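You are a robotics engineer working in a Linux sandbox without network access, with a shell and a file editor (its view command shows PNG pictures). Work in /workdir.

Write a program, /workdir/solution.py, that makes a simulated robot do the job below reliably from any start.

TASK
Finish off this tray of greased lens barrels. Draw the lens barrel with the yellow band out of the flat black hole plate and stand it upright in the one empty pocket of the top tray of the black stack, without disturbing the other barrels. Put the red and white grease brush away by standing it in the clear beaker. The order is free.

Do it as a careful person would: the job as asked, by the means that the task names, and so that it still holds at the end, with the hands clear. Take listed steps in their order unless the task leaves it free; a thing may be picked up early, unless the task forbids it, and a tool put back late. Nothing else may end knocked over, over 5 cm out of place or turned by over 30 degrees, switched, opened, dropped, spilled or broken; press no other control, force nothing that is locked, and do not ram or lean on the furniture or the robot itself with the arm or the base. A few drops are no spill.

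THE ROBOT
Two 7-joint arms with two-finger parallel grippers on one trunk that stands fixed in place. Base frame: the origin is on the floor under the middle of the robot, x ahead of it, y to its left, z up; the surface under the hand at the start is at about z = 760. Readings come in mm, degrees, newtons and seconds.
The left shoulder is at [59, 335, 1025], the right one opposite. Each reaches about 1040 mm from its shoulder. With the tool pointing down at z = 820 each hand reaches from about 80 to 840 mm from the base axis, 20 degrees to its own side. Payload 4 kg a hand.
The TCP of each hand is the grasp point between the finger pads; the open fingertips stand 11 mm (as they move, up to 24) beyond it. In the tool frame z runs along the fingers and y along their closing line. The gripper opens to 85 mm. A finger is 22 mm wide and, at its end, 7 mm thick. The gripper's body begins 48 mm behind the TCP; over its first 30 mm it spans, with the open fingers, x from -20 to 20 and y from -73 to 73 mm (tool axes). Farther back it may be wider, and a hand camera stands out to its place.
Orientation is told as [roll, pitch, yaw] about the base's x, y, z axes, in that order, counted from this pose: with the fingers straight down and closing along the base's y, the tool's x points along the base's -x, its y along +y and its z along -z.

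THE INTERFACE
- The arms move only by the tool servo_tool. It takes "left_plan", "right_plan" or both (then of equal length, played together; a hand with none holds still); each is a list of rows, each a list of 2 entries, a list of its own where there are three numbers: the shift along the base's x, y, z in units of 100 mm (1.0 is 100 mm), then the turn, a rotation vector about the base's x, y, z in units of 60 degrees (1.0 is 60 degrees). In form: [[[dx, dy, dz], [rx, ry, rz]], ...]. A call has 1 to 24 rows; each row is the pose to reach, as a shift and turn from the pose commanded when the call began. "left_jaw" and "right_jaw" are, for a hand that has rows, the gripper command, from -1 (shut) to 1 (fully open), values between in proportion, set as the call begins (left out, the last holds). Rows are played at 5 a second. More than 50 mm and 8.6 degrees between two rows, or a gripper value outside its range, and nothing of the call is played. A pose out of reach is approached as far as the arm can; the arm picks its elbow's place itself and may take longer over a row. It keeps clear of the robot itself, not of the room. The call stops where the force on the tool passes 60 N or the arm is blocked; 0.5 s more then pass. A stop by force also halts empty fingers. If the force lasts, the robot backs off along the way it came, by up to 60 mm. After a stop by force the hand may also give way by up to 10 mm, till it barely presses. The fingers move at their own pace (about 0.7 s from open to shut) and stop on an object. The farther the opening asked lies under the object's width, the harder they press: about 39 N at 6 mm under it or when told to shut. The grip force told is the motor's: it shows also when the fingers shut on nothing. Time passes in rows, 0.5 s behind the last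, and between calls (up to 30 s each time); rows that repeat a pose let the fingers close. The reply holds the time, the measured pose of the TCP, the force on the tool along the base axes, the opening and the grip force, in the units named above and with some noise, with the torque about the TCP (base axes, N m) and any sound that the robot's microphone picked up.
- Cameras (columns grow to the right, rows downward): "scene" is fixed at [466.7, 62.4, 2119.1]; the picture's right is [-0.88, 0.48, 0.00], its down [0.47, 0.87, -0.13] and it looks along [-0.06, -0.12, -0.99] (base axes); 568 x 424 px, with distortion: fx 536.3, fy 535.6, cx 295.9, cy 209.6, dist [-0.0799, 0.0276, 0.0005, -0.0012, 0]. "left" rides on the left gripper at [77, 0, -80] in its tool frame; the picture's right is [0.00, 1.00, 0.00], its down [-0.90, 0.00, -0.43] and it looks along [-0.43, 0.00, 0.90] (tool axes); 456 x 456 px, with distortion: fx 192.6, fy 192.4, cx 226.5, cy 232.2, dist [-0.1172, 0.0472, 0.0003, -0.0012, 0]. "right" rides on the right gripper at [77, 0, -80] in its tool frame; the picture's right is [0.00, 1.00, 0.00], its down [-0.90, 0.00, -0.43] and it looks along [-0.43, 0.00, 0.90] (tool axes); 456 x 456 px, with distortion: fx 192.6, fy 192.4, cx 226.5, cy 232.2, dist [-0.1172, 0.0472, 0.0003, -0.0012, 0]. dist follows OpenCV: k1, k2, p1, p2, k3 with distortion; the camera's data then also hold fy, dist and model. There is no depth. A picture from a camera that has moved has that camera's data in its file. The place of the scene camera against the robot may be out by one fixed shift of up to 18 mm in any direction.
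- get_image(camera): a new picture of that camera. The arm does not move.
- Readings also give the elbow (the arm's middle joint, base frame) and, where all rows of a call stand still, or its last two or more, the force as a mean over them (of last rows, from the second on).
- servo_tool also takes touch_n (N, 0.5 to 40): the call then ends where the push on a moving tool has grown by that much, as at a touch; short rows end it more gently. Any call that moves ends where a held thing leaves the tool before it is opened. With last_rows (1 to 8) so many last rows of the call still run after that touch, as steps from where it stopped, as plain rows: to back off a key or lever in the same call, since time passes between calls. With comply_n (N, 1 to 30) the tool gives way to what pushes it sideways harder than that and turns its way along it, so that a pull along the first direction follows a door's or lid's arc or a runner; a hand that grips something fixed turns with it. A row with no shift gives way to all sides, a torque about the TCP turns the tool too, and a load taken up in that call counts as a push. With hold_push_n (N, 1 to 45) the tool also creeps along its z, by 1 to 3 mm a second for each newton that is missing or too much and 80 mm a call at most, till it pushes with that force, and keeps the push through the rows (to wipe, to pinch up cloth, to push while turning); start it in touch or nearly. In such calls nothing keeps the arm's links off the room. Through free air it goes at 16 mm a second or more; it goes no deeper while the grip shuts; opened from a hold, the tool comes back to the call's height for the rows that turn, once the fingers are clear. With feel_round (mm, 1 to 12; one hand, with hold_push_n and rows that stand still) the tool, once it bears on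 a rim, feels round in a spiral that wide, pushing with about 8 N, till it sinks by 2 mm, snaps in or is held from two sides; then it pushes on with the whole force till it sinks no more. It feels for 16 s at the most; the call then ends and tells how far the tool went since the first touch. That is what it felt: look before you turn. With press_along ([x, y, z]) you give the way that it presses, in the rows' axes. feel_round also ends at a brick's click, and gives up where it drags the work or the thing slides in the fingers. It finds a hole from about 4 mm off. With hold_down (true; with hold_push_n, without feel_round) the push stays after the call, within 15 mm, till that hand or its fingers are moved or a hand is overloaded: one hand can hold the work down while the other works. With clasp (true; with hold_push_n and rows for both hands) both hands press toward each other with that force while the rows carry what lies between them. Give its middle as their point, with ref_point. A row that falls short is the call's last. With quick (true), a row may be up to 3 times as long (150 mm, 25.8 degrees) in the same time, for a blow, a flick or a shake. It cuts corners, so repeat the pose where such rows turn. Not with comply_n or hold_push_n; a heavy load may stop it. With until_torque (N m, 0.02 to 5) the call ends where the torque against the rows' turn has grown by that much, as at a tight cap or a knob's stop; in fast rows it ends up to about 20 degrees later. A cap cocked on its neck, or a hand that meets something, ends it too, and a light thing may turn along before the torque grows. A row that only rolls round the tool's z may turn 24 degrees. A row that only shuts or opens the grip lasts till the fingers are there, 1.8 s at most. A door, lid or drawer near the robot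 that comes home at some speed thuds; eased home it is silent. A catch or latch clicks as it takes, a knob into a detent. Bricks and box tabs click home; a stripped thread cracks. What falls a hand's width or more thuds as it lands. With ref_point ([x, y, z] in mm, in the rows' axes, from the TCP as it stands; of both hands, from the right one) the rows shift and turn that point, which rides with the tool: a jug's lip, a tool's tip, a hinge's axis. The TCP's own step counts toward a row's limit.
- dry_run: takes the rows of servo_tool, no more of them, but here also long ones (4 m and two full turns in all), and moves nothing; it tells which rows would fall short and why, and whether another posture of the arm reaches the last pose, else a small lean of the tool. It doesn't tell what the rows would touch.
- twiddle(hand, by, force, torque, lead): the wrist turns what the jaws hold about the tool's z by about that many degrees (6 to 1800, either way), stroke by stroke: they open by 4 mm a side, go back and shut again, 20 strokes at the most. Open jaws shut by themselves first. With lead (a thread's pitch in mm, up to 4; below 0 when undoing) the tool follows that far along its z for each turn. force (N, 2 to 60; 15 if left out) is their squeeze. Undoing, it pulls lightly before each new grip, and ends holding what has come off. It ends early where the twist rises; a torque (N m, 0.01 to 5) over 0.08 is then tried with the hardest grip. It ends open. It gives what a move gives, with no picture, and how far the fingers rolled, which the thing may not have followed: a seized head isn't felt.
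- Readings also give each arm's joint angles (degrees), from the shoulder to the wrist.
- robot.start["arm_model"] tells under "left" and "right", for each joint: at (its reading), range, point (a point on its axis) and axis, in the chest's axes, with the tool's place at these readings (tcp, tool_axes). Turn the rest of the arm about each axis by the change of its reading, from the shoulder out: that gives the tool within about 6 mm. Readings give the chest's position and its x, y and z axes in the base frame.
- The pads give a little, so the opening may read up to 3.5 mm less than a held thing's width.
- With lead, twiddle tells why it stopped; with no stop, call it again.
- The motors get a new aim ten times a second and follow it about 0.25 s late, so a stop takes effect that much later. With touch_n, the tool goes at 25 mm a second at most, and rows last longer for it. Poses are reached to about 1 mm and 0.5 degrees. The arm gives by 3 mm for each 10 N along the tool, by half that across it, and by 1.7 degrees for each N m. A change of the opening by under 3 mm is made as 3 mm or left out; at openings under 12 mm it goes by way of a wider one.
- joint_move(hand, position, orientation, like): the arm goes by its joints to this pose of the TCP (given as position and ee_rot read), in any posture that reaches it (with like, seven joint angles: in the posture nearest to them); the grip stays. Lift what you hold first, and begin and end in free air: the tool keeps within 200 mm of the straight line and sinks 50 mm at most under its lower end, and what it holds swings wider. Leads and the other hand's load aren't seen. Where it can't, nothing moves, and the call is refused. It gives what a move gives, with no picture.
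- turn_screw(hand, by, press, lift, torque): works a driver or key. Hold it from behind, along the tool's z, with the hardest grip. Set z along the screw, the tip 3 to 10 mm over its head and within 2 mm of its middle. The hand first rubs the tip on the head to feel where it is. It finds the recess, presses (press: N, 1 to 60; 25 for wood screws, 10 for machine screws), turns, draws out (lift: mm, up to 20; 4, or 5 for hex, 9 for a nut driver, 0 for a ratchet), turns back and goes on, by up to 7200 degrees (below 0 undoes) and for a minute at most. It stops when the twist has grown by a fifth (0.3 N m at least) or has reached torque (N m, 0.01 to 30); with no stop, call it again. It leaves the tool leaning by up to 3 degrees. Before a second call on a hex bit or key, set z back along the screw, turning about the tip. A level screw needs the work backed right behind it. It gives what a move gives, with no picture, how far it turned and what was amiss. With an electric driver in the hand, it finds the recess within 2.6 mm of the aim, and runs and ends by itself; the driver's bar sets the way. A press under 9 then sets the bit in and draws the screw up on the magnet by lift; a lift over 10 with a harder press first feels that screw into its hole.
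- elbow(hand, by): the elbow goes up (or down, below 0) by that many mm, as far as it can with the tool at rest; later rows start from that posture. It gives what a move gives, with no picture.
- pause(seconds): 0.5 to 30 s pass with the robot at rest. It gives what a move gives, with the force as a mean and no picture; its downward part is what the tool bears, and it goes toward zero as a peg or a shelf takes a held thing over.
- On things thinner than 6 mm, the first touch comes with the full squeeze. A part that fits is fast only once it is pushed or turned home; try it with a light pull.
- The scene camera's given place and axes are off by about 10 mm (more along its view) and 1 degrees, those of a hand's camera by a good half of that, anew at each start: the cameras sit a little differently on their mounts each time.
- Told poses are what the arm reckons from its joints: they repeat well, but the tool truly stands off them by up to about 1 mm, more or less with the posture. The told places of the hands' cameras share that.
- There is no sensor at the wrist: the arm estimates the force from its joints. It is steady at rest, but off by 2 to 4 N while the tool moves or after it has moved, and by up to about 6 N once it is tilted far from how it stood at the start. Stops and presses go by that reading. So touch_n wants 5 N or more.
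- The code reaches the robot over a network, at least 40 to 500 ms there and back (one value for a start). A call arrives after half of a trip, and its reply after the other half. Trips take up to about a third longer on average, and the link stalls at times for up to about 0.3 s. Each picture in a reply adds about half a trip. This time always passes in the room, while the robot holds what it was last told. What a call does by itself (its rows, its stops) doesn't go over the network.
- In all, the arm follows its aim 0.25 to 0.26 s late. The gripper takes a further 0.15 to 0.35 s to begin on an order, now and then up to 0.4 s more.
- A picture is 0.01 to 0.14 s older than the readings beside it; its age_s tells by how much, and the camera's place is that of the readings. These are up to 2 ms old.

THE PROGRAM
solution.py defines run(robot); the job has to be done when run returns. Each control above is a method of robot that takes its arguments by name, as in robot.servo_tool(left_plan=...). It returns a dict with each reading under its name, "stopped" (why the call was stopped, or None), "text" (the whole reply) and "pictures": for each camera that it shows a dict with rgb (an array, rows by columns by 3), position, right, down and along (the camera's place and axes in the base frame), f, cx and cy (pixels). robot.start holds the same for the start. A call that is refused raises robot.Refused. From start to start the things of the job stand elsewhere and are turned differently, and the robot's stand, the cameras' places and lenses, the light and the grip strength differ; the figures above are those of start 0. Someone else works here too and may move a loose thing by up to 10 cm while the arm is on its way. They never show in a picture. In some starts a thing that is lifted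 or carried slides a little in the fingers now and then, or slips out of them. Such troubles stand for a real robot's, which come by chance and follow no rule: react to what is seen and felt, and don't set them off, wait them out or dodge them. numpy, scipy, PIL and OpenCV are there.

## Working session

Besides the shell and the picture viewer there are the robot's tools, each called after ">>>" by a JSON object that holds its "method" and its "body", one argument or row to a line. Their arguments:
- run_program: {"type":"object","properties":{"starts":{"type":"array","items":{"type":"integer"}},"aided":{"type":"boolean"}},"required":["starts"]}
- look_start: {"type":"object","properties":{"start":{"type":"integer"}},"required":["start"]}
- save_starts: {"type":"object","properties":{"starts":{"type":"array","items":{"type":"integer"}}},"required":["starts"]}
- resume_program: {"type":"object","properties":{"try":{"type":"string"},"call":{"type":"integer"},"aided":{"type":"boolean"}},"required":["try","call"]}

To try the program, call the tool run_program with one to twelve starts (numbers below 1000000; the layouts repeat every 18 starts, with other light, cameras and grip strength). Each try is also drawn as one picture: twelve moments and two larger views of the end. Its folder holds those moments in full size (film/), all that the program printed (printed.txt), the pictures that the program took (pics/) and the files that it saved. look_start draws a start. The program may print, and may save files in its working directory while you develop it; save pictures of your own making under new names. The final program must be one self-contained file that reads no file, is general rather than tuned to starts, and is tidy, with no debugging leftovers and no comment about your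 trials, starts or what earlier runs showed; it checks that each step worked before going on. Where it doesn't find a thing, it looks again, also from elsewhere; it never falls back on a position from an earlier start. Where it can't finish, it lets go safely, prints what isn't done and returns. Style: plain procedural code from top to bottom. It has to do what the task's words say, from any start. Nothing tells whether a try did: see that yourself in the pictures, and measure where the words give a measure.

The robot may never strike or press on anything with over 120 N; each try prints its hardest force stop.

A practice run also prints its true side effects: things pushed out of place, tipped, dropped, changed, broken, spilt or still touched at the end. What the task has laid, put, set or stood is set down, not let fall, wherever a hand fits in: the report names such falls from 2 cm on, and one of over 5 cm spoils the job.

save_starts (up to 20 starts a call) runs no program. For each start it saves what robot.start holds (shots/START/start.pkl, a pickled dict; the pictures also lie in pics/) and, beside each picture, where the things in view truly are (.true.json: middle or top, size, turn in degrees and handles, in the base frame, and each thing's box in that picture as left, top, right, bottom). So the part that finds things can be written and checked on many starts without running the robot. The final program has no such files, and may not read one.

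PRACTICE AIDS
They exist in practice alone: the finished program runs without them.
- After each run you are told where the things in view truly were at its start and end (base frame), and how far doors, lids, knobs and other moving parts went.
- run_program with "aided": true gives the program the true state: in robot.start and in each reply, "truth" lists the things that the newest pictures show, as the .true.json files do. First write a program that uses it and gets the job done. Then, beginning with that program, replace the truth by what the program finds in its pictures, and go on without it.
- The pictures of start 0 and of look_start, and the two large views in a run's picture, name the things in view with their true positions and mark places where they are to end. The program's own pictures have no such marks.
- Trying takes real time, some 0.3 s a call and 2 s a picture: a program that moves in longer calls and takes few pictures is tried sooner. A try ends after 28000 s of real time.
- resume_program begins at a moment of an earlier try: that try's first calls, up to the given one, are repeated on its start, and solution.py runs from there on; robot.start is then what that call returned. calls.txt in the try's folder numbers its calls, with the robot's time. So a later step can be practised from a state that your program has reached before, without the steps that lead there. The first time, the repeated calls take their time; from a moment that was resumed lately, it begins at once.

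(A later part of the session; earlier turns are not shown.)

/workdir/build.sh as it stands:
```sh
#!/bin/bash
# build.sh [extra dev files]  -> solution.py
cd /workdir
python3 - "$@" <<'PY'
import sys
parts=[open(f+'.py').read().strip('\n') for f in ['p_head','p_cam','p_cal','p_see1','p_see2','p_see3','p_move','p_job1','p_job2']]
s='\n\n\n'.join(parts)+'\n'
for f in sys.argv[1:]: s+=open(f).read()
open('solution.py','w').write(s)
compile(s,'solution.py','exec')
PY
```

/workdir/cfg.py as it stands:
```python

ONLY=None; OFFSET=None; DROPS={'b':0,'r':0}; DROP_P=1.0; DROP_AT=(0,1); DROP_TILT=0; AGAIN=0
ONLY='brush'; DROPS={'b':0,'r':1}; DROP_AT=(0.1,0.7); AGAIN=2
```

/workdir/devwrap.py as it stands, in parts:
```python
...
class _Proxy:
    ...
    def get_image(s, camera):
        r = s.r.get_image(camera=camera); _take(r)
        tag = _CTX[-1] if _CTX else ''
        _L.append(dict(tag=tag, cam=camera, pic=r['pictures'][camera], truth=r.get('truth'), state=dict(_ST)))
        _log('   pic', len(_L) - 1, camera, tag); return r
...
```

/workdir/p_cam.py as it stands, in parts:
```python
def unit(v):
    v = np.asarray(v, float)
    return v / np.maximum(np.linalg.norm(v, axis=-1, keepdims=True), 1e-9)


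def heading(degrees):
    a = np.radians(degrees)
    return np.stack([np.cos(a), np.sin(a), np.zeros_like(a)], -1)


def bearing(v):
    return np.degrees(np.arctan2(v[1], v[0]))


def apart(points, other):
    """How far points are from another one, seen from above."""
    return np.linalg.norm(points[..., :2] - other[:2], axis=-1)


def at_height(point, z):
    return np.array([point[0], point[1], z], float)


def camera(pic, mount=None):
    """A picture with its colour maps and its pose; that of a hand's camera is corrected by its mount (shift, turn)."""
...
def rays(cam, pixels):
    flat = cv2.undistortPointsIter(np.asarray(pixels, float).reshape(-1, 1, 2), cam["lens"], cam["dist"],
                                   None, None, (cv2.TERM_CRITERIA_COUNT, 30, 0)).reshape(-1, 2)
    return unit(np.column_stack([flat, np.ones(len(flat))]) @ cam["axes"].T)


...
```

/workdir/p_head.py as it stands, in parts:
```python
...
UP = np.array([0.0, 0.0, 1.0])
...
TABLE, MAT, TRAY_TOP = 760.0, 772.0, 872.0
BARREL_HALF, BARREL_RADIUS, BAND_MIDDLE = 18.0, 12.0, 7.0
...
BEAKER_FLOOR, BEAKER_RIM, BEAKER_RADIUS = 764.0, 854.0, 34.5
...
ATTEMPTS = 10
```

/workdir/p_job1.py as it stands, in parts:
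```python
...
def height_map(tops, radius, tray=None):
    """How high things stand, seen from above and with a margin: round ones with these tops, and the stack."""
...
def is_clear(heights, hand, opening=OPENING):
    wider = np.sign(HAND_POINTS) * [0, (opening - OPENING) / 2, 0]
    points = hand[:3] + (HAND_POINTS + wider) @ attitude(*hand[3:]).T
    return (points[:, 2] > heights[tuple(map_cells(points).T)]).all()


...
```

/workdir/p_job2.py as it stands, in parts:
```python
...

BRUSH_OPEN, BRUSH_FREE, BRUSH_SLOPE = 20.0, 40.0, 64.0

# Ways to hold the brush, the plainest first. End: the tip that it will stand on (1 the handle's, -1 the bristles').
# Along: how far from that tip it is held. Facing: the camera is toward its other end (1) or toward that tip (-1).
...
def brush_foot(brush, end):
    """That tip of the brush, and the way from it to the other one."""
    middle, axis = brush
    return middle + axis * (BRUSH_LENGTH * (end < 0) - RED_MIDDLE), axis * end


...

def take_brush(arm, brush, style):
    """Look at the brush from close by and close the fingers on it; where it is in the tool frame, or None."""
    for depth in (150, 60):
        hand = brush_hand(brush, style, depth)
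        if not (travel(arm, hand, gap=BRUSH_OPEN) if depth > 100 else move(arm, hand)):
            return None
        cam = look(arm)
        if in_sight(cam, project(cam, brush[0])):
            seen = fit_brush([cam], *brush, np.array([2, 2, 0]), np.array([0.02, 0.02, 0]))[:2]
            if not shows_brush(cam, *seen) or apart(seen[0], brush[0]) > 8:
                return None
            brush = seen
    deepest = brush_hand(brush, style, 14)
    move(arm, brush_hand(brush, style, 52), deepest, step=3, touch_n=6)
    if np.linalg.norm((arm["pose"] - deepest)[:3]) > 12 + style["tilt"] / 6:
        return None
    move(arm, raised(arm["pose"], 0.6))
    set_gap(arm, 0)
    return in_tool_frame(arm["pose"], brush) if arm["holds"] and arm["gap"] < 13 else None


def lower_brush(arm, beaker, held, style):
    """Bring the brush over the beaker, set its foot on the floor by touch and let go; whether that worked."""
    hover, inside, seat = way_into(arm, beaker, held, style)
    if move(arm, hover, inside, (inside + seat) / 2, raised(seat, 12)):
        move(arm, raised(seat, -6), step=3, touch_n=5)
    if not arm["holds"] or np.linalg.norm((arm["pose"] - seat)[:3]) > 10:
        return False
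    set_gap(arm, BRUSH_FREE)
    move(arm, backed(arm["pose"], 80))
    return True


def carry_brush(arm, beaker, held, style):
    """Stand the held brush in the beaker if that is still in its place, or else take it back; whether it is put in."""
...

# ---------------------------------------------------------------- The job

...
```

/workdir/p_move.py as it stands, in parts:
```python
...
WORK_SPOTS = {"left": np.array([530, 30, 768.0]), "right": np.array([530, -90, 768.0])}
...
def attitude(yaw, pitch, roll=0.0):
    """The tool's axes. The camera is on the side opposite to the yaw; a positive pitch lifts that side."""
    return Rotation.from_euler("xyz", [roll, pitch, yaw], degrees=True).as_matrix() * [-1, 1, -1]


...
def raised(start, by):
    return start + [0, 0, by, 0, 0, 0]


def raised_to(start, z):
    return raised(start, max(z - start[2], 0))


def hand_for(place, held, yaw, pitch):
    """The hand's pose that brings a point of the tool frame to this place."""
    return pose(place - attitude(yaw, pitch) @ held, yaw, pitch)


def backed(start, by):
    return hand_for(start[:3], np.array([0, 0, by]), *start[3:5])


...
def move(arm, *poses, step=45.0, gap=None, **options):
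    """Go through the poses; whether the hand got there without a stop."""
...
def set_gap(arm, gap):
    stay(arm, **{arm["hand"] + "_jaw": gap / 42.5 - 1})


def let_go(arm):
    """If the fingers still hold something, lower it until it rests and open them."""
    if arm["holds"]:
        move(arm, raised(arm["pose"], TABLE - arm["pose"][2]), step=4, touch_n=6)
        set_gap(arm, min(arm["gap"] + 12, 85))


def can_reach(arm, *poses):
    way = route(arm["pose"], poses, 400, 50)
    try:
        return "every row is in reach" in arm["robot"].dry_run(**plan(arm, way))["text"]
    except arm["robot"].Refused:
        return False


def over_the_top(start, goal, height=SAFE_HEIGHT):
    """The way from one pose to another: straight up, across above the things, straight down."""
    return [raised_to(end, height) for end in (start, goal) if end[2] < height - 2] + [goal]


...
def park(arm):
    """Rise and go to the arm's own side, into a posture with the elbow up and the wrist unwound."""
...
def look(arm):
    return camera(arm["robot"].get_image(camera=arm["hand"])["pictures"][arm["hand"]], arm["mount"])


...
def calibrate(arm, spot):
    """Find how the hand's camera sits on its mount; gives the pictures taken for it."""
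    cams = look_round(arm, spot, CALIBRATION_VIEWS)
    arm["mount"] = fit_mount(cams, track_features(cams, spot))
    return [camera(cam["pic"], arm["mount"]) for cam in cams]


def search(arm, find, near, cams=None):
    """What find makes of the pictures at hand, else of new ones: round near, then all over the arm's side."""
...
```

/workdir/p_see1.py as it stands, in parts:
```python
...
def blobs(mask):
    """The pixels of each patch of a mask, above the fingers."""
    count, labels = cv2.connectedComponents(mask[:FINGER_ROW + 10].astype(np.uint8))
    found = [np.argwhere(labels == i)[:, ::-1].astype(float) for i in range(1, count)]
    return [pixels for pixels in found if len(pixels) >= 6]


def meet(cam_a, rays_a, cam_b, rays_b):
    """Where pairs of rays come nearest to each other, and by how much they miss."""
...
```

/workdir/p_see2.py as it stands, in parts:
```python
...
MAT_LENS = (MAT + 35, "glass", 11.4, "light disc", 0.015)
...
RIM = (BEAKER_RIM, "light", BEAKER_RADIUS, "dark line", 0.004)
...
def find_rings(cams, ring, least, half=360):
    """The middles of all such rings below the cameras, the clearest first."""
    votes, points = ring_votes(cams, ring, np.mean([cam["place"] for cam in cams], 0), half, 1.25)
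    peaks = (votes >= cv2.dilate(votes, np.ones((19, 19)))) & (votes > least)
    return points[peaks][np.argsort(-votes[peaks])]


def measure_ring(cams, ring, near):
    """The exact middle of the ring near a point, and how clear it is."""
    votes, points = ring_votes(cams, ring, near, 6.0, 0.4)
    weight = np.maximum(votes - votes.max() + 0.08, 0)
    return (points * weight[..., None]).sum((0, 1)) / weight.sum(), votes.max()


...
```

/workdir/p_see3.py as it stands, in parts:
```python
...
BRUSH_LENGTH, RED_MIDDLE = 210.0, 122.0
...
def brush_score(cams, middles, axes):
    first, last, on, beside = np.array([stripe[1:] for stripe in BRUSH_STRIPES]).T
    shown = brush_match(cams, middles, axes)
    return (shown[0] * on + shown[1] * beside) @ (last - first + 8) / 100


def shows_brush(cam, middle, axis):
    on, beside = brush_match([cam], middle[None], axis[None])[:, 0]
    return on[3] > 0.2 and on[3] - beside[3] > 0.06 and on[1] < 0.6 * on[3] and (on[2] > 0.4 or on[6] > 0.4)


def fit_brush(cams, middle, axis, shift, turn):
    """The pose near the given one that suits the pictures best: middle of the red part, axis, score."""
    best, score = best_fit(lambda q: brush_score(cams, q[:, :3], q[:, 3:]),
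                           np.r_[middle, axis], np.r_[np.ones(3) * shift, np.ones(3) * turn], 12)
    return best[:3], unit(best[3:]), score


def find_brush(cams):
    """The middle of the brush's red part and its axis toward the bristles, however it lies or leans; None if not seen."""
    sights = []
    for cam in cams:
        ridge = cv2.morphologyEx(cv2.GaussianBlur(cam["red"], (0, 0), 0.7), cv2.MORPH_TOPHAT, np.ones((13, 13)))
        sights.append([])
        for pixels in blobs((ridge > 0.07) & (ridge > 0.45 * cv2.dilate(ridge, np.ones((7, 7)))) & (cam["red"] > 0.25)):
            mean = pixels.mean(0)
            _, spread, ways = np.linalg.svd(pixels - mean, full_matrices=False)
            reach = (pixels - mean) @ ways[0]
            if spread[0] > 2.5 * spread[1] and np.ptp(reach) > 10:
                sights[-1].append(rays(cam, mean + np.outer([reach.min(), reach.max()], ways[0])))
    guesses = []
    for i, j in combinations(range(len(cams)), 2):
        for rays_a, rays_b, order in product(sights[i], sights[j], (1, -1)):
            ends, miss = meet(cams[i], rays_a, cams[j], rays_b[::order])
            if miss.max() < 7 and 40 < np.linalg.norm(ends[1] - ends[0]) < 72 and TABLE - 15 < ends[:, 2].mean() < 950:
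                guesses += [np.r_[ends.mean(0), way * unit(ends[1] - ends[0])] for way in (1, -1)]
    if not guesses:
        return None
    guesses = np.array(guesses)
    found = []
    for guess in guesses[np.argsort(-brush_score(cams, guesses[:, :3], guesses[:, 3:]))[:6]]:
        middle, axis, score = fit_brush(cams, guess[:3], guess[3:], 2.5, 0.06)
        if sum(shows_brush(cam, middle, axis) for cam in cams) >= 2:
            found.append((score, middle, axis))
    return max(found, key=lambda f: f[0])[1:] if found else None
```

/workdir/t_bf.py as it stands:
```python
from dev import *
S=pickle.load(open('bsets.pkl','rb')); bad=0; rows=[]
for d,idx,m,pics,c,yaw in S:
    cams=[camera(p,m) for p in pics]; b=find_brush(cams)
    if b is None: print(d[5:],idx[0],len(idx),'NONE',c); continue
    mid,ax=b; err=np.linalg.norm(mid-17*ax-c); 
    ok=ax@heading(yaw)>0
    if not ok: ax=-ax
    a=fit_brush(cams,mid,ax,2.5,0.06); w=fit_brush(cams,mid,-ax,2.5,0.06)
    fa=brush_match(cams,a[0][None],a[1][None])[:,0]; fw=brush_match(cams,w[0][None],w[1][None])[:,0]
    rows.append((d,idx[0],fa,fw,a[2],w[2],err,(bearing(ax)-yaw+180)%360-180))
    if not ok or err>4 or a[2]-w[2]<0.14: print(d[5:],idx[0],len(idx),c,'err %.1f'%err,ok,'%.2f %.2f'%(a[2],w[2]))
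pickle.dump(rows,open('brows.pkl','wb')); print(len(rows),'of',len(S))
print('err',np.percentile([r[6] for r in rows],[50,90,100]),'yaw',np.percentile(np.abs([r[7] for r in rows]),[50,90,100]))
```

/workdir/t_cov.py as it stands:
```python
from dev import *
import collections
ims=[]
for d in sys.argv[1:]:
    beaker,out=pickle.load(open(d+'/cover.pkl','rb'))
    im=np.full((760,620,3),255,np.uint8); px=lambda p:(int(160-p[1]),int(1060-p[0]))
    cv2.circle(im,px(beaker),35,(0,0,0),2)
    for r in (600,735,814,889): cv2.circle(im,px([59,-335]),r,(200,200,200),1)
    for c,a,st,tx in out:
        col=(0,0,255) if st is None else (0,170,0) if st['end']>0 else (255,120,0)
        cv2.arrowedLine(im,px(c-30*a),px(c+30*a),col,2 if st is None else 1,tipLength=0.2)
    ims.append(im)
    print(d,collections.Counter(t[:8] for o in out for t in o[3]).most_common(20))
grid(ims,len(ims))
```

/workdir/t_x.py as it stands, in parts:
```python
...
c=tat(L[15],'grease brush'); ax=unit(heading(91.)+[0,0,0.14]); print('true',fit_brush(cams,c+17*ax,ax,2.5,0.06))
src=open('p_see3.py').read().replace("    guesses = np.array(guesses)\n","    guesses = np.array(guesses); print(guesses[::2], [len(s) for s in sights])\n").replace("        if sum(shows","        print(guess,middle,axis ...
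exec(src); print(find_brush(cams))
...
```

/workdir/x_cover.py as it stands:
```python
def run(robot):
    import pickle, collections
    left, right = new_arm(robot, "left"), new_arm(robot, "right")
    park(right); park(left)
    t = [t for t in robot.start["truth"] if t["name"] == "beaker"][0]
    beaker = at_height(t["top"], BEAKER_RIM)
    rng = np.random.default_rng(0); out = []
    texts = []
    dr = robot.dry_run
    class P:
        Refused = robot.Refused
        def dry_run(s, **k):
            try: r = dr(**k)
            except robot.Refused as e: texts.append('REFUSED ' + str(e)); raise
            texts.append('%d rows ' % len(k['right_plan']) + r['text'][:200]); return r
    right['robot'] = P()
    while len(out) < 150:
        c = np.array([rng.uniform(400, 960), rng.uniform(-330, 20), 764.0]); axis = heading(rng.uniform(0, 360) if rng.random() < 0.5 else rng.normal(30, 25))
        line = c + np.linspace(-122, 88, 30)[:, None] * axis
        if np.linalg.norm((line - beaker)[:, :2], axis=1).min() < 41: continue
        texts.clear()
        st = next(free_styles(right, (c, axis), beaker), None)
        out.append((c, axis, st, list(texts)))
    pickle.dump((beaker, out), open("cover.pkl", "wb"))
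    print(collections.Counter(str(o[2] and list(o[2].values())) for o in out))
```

```bash
cd /workdir && cp p_job2.py old/p_job2_026.py && python3 - <<'EOF'
s=open('p_see3.py').read()
a=s.index('def find_brush')
s=s[:a]+'''def brush_foot(brush):
    """The tip of the handle."""
    return brush[0] - RED_MIDDLE * brush[1]


def red_streaks(cam):
    """The rays to both ends of each thin red streak in the picture."""
    ridge = cv2.morphologyEx(cv2.GaussianBlur(cam["red"], (0, 0), 0.7), cv2.MORPH_TOPHAT, np.ones((13, 13)))
    streaks = []
    for pixels in blobs((ridge > 0.07) & (ridge > 0.45 * cv2.dilate(ridge, np.ones((7, 7)))) & (cam["red"] > 0.22)):
        mean = pixels.mean(0)
        _, spread, ways = np.linalg.svd(pixels - mean, full_matrices=False)
        reach = (pixels - mean) @ ways[0]
        if spread[0] > 2.5 * spread[1] and np.ptp(reach) > 10:
            streaks.append(rays(cam, mean + np.outer([reach.min(), reach.max()], ways[0])))
    return streaks


def brush_guesses(cams):
    """Poses that the brush's red part may have: where two pictures' streaks meet, or level on the bench below that."""
    guesses = []
    for (cam_a, streaks_a), (cam_b, streaks_b) in combinations([(cam, red_streaks(cam)) for cam in cams], 2):
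        for rays_a, rays_b, order in product(streaks_a, streaks_b, (1, -1)):
            met, miss = meet(cam_a, rays_a, cam_b, rays_b[::order])
            level = cam_a["place"] + rays_a * (MAT - cam_a["place"][2]) / rays_a[:, 2:]
            if miss.max() < 7 and TABLE - 15 < met[:, 2].mean() < 950:
                guesses += [np.r_[ends.mean(0), way * unit(ends[1] - ends[0])] for ends in (met, level) for way in (1, -1)
                            if 40 < np.linalg.norm(ends[1] - ends[0]) < 72]
    return np.array(guesses)


def find_brush(cams):
    """The middle of the brush's red part and its axis toward the bristles, however it lies or leans; None if not seen."""
    guesses = brush_guesses(cams)
    if not len(guesses):
        return None
    found = []
    for guess in guesses[np.argsort(-brush_score(cams, guesses[:, :3], guesses[:, 3:]))[:8]]:
        middle, axis, score = fit_brush(cams, guess[:3], guess[3:], 2.5, 0.06)
        lowest = brush_foot((middle, axis))[2] + min(BRUSH_LENGTH * axis[2], 0)
        if lowest > TABLE - 12 and sum(shows_brush(cam, middle, axis) for cam in cams) >= 2:
            found.append((score, middle, axis))
    return max(found, key=lambda f: f[0])[1:] if found else None
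'''
open('p_see3.py','w').write(s)

s=open('p_job2.py').read()
a=s.index('# Ways to hold the brush'); b=s.index('def take_brush')
s=s[:a]+'''# Ways to hold the brush. Along: how far from the handle's tip. Tilt: how far the fingers point to the camera's side,
# which gives more reach. Facing: the camera is toward the bristles (1) or toward the handle's tip (-1).
# The direct ones bring it into the beaker; the others only fetch it from where it has fallen.
BRUSH_STYLES = [{"along": along, "tilt": tilt, "facing": 1, "direct": True}
                for along, tilt in [(122, 0), (145, 0), (122, 15), (175, 0)]]
BRUSH_STYLES += [{"along": along, "tilt": tilt, "facing": facing, "direct": False}
                 for tilt, along, facing in product((0, 22, 40), (105, 70, 145, 35, 175), (1, -1))]


def stands_in(beaker, brush):
    foot = brush_foot(brush) + BRUSH_LENGTH * brush[1] * (brush[1][2] < 0)
    return abs(brush[1][2]) > 0.7 and foot[2] < BEAKER_FLOOR + 15 and apart(foot, beaker) < BEAKER_RADIUS + 3


def in_tool_frame(hand, brush):
    axes = attitude(*hand[3:])
    return (brush[0] - hand[:3]) @ axes, brush[1] @ axes


def brush_hand(brush, style, depth):
    """The hand's pose across the brush, with the brush this far ahead of the grasp point."""
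    ahead = style["facing"] * brush[1]
    yaw, pitch = (bearing(ahead) + 140) % 360 - 320, np.degrees(np.arcsin(ahead[2])) + style["tilt"]
    return hand_for(brush_foot(brush) + style["along"] * brush[1], np.array([0, 0, depth]), yaw, pitch)


def way_into(arm, beaker, held):
    """The hand's poses with the brush's foot over the beaker, inside its rim, and on the near side of its floor.

    The brush leans away from the arm, nearly as it will stand.
    """
    outward = bearing(beaker - arm["shoulder"])
    pitch = min(BRUSH_SLOPE + np.degrees(np.arctan2(held[1][2], held[1][0])), 80)
    places = beaker + 22 * UP, beaker - 5 * UP, at_height(beaker, BEAKER_FLOOR) - 22 * heading(outward)
    return [hand_for(place, brush_foot(held), outward - 170, pitch) for place in places]


def way_toward(arm, start, hover):
    """The way to carry the brush: up, in to where the wrist turns freely, and on to where the beaker comes in sight."""
    lifted = raised(start, BRUSH_LIFT)
    inner = raised_to(lifted, hover[2])
    inner[:3] -= heading(bearing(start[:3] - arm["shoulder"])) * max(apart(start, arm["shoulder"]) - 540, 0)
    halfway = (inner + hover) / 2
    halfway[3] = hover[3] + 20
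    return [lifted, inner, halfway]


def way_back(start, first, style):
    """The way to carry the brush to just over where it first lay, which is free and in easy reach."""
    goal = brush_hand((first[0], style["facing"] * first[1]), style, 20)
    return [raised(start, BRUSH_LIFT), raised(goal, 200), raised(goal, 25)]


def free_styles(arm, brush, first, beaker, heights):
    """The ways to hold the brush for which the hand has room, and reach all the way."""
    for style in BRUSH_STYLES:
        way_in = [brush_hand(brush, style, depth) for depth in (150, 105, 60, 18)]
        take = way_in[-1]
        hover, _, seat = way_into(arm, beaker, in_tool_frame(take, brush))
        way_on = [*way_toward(arm, take, hover), hover, seat] if style["direct"] else way_back(take, first, style)
        if all(is_clear(heights, hand) for hand in way_in) and can_reach(arm, *over_the_top(arm["pose"], way_in[0]), take, *way_on):
            yield style


'''+s[b:]
s=s.replace('BRUSH_OPEN, BRUSH_FREE, BRUSH_SLOPE = 20.0, 40.0, 64.0','BRUSH_OPEN, BRUSH_FREE, BRUSH_LIFT, BRUSH_SLOPE = 20.0, 40.0, 120.0, 64.0')
a=s.index('def lower_brush'); b=s.index('# ---------------------------------------------------------------- The job')
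s=s[:a]+'''def carry_brush(arm, beaker, held):
    """Carry the brush toward the beaker; whether it is still held and the beaker is still in its place."""
    if not move(arm, *way_toward(arm, arm["pose"], way_into(arm, beaker, held)[0])) or not arm["holds"]:
        return False
    return measure_ring([look(arm)], RIM, beaker)[1] > 0.33


def lower_brush(arm, beaker, held):
    """Bring the brush over the beaker, set its foot on the floor by touch and let go; whether that worked."""
    hover, inside, seat = way_into(arm, beaker, held)
    if move(arm, hover, inside, (inside + seat) / 2, raised(seat, 12)):
        move(arm, raised(seat, -6), step=3, touch_n=5)
    if not arm["holds"] or np.linalg.norm((arm["pose"] - seat)[:3]) > 10:
        return False
    set_gap(arm, BRUSH_FREE)
    move(arm, backed(arm["pose"], 80))
    return True


def stand_brush(arm):
    """Get the brush into the beaker; gives what went wrong, or None."""
    near, first, last_seen, misses = WORK_SPOTS["right"], None, np.zeros(3), 0
    rims = find_rings([camera(arm["robot"].get_image(camera="scene")["pictures"]["scene"])], RIM, 0.4, 700)
    beaker = rims[0] if len(rims) else near
    cams = calibrate(arm, near)
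    for attempts_left in range(ATTEMPTS, -1, -1):
        brush, cams = search(arm, find_brush, near, cams)
        if brush is None:
            return "it was not found"
        heights = height_map(find_rings(cams, MAT_LENS, 0.55), BARREL_RADIUS)
        beaker = search(arm, find_beaker, beaker, cams if abs(brush[1][2]) > 0.7 else None)[0]
        if beaker is None:
            return "the beaker was not found"
        if stands_in(beaker, brush):
            return None
        if not attempts_left:
            return "every attempt failed"
        first, misses = first or brush, misses + 1 if apart(brush[0], last_seen) < 20 else 0
        heights = np.maximum(heights, height_map([beaker], BEAKER_RADIUS + 2))
        park(arm)
        styles = list(islice(free_styles(arm, brush, first, beaker, heights), misses // 2 + 1))
        if not styles:
            return "it lies where the hand can't take it"
        style, last_seen, cams = styles[-1], brush[0], None
        held = take_brush(arm, brush, style)
        if held is None:
            near = brush[0]
        elif style["direct"] and carry_brush(arm, beaker, held) and lower_brush(arm, beaker, held):
            near = beaker + 30 * UP
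        else:
            if arm["holds"]:
                move(arm, *way_back(arm["pose"], first, style))
            near = at_height(arm["pose"], TABLE)
        let_go(arm)
        park(arm)


'''+s[b:]
open('p_job2.py','w').write(s)
s=open('x_cover.py').read().replace("free_styles(right, (c, axis), beaker)","free_styles(right, (c, axis), first, beaker, heights)").replace("    rng =","""    t = [t for t in robot.start["truth"] if t["name"] == "grease brush"][0]
    first = (np.array(t["centre"]) + 17 * heading(65), heading(65)); heights = height_map([beaker], BEAKER_RADIUS + 2)
    rng =""").replace("rng.uniform(400, 960)","rng.uniform(600, 960)").replace("len(out) < 150","len(out) < 110")
open('x_cover.py','w').write(s)
s=open('t_cov.py').read().replace("st['end']>0","st['direct']"); open('t_cov.py','w').write(s)
EOF
time python3 t_bf.py; ./build.sh x_cover.py
```

```text
025_start12 14 3 [ 697. -187.  767.] err 3.3 True 0.45 0.35
025_start12 23 3 [ 848. -117.  859.] err 2.6 True 0.50 0.38
025_start12 26 3 [ 848. -117.  859.] err 2.4 True 0.53 0.39
025_start9 18 3 [ 622. -239.  769.] err 1.6 True 0.42 0.29
026_start12 15 3 [854. -47. 776.] err 31.2 False 0.41 0.25
026_start12 21 3 NONE [854. -47. 776.]
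026_start5 21 3 [731. -50. 772.] err 2.9 True 0.38 0.30
75 of 76
err [ 1.9  3.3 31.2] yaw [0.3 0.6 2.2]
real	3m0.287s
user	2m57.253s
sys	0m0.452s
```

>>> {"method": "run_program", "body": {
  "starts": [14,7],
  "aided": true
}}

```text
start 14: the program ran to its end; ended at 123 s after 1531 calls; force stops 0; side effects: none; picture: runs/027_start14/film.png
truly, at the start (base frame, mm): sample lens barrel middle [434.0, 94.0, 790.0], turned -90.0 degrees; front right pocket top [438.0, 217.0, 854.0], turned -77.0 degrees; grease brush middle [384.0, -161.0, 764.0], turned 65.0 degrees; beaker top [751.0, -130.0, 764.0], turned -52.0 degrees; lens barrel middle [428.0, 261.0, 872.0], turned -90.0 degrees; lens barrel middle [483.0, 228.0, 872.0], turned -90.0 degrees; lens barrel middle [473.0, 272.0, 872.0], turned -90.0 degrees; lens barrel middle [418.0, 305.0, 872.0], turned -90.0 degrees; lens barrel middle [463.0, 315.0, 872.0], turned -90.0 degrees; lens barrel middle [528.0, 238.0, 872.0], turned -90.0 degrees; lens barrel middle [408.0, 349.0, 872.0], turned -90.0 degrees; lens barrel middle [518.0, 282.0, 872.0], turned -90.0 degrees; lens barrel middle [453.0, 359.0, 872.0], turned -90.0 degrees; lens barrel middle [508.0, 326.0, 872.0], turned -90.0 degrees; top blister tray middle [512.0, 303.0, 862.0], turned -77.0 degrees; greased lens barrel middle [572.0, 248.0, 872.0], turned -137.0 degrees
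truly, at the end (base frame, mm): sample lens barrel middle [434.0, 94.0, 790.0], turned -90.0 degrees; front right pocket top [438.0, 217.0, 854.0], turned -77.0 degrees; grease brush middle [384.0, -161.0, 764.0], turned 65.0 degrees; beaker top [751.0, -130.0, 764.0], turned -52.0 degrees; lens barrel middle [453.0, 359.0, 872.0], turned -90.0 degrees; lens barrel middle [498.0, 370.0, 872.0], turned -90.0 degrees; lens barrel middle [408.0, 349.0, 872.0], turned -90.0 degrees; lens barrel middle [463.0, 315.0, 872.0], turned -90.0 degrees; lens barrel middle [508.0, 326.0, 872.0], turned -90.0 degrees; greased lens barrel middle [542.0, 380.0, 872.0], turned -136.0 degrees; lens barrel middle [418.0, 305.0, 872.0], turned -90.0 degrees; greased lens barrel middle [552.0, 336.0, 872.0], turned -128.0 degrees; lens barrel middle [473.0, 272.0, 872.0], turned -90.0 degrees; top blister tray middle [512.0, 303.0, 862.0], turned -77.0 degrees; lens barrel middle [518.0, 282.0, 872.0], turned -90.0 degrees; greased lens barrel middle [587.0, 390.0, 872.0], turned 154.0 degrees
Counter({'None': 29, '[122, 0, 1, True]': 27, '[122, 15, 1, True]': 11, '[105, 22, 1, False]': 10, '[175, 40, 1, False]': 4, '[175, 22, -1, False]': 3, '[145, 40, -1, False]': 3, '[175, 22, 1, False]': 2, '[35, 22, 1, False]': 2, '[105, 22, -1, False]': 2, '[35, 0, 1, False]': 2, '[70, 22, 1, False]': 2, '[105, 40, 1, False]': 2, '[70, 0, 1, False]': 2, '[145, 22, 1, False]': 1, '[70, 22, -1, False]': 1, '[145, 0, -1, False]': 1, '[105, 40, -1, False]': 1, '[145, 40, 1, False]': 1, '[175, 0, -1, False]': 1, '[35, 40, -1, False]': 1, '[145, 22, -1, False]': 1, '[175, 0, 1, True]': 1})

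start 7: the program ran to its end; ended at 101 s after 985 calls; force stops 0; side effects: none; picture: runs/027_start7/film.png
truly, at the start (base frame, mm): sample lens barrel middle [534.0, 94.0, 790.0], turned -90.0 degrees; front right pocket top [538.0, 217.0, 854.0], turned -77.0 degrees; grease brush middle [484.0, -161.0, 764.0], turned 65.0 degrees; beaker top [873.0, -122.0, 764.0], turned -147.0 degrees; lens barrel middle [528.0, 261.0, 872.0], turned -90.0 degrees; lens barrel middle [518.0, 305.0, 872.0], turned -90.0 degrees; lens barrel middle [583.0, 228.0, 872.0], turned -90.0 degrees; lens barrel middle [573.0, 272.0, 872.0], turned -90.0 degrees; lens barrel middle [508.0, 349.0, 872.0], turned -90.0 degrees; lens barrel middle [563.0, 315.0, 872.0], turned -90.0 degrees; lens barrel middle [484.0, 128.0, 790.0], turned -150.0 degrees; lens barrel middle [628.0, 238.0, 872.0], turned -90.0 degrees; lens barrel middle [618.0, 282.0, 872.0], turned -90.0 degrees; lens barrel middle [553.0, 359.0, 872.0], turned -90.0 degrees; top blister tray middle [612.0, 303.0, 862.0], turned -77.0 degrees; lens barrel middle [608.0, 326.0, 872.0], turned -90.0 degrees
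truly, at the end (base frame, mm): sample lens barrel middle [534.0, 94.0, 790.0], turned -90.0 degrees; front right pocket top [538.0, 217.0, 854.0], turned -77.0 degrees; grease brush middle [484.0, -161.0, 764.0], turned 65.0 degrees; beaker top [873.0, -122.0, 764.0], turned -147.0 degrees; lens barrel middle [508.0, 349.0, 872.0], turned -90.0 degrees; lens barrel middle [553.0, 359.0, 872.0], turned -90.0 degrees; lens barrel middle [518.0, 305.0, 872.0], turned -90.0 degrees; lens barrel middle [563.0, 315.0, 872.0], turned -90.0 degrees; lens barrel middle [598.0, 370.0, 872.0], turned -90.0 degrees; lens barrel middle [528.0, 261.0, 872.0], turned -90.0 degrees; lens barrel middle [608.0, 326.0, 872.0], turned -90.0 degrees; lens barrel middle [573.0, 272.0, 872.0], turned -90.0 degrees; clear tray cover middle [519.0, -559.0, 858.0], turned -100.0 degrees; greased lens barrel middle [642.0, 380.0, 872.0], turned -136.0 degrees; clear tray cover middle [519.0, -559.0, 850.0], turned -100.0 degrees; top blister tray middle [612.0, 303.0, 862.0], turned -77.0 degrees
Counter({'[122, 0, 1, True]': 37, '[122, 15, 1, True]': 20, 'None': 19, '[105, 22, 1, False]': 9, '[70, 22, 1, False]': 6, '[105, 22, -1, False]': 5, '[35, 22, 1, False]': 3, '[70, 40, 1, False]': 2, '[105, 40, -1, False]': 2, '[145, 40, -1, False]': 2, '[145, 0, -1, False]': 1, '[105, 40, 1, False]': 1, '[175, 40, -1, False]': 1, '[145, 22, -1, False]': 1, '[175, 0, -1, False]': 1})
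```

```bash
cd /workdir && cat build.sh mk.sh && wc -l p_*.py
```

```text
#!/bin/bash
# build.sh [extra dev files]  -> solution.py
cd /workdir
python3 - "$@" <<'PY'
import sys
parts=[open(f+'.py').read().strip('\n') for f in ['p_head','p_cam','p_cal','p_see1','p_see2','p_see3','p_move','p_job1','p_job2']]
s='\n\n\n'.join(parts)+'\n'
for f in sys.argv[1:]: s+=open(f).read()
open('solution.py','w').write(s)
compile(s,'solution.py','exec')
PY
#!/bin/bash
# mk.sh "python config"  -> dev solution with emulated mishaps
cd /workdir
echo "
ONLY=None; OFFSET=None; DROPS={'b':0,'r':0}; DROP_P=1.0; DROP_AT=(0,1); DROP_TILT=0; AGAIN=0
$1" > cfg.py
./build.sh devwrap.py cfg.py inj.py
   71 p_cal.py
   98 p_cam.py
   23 p_head.py
  203 p_job1.py
  162 p_job2.py
  181 p_move.py
  120 p_see1.py
   73 p_see2.py
   81 p_see3.py
 1012 total
```

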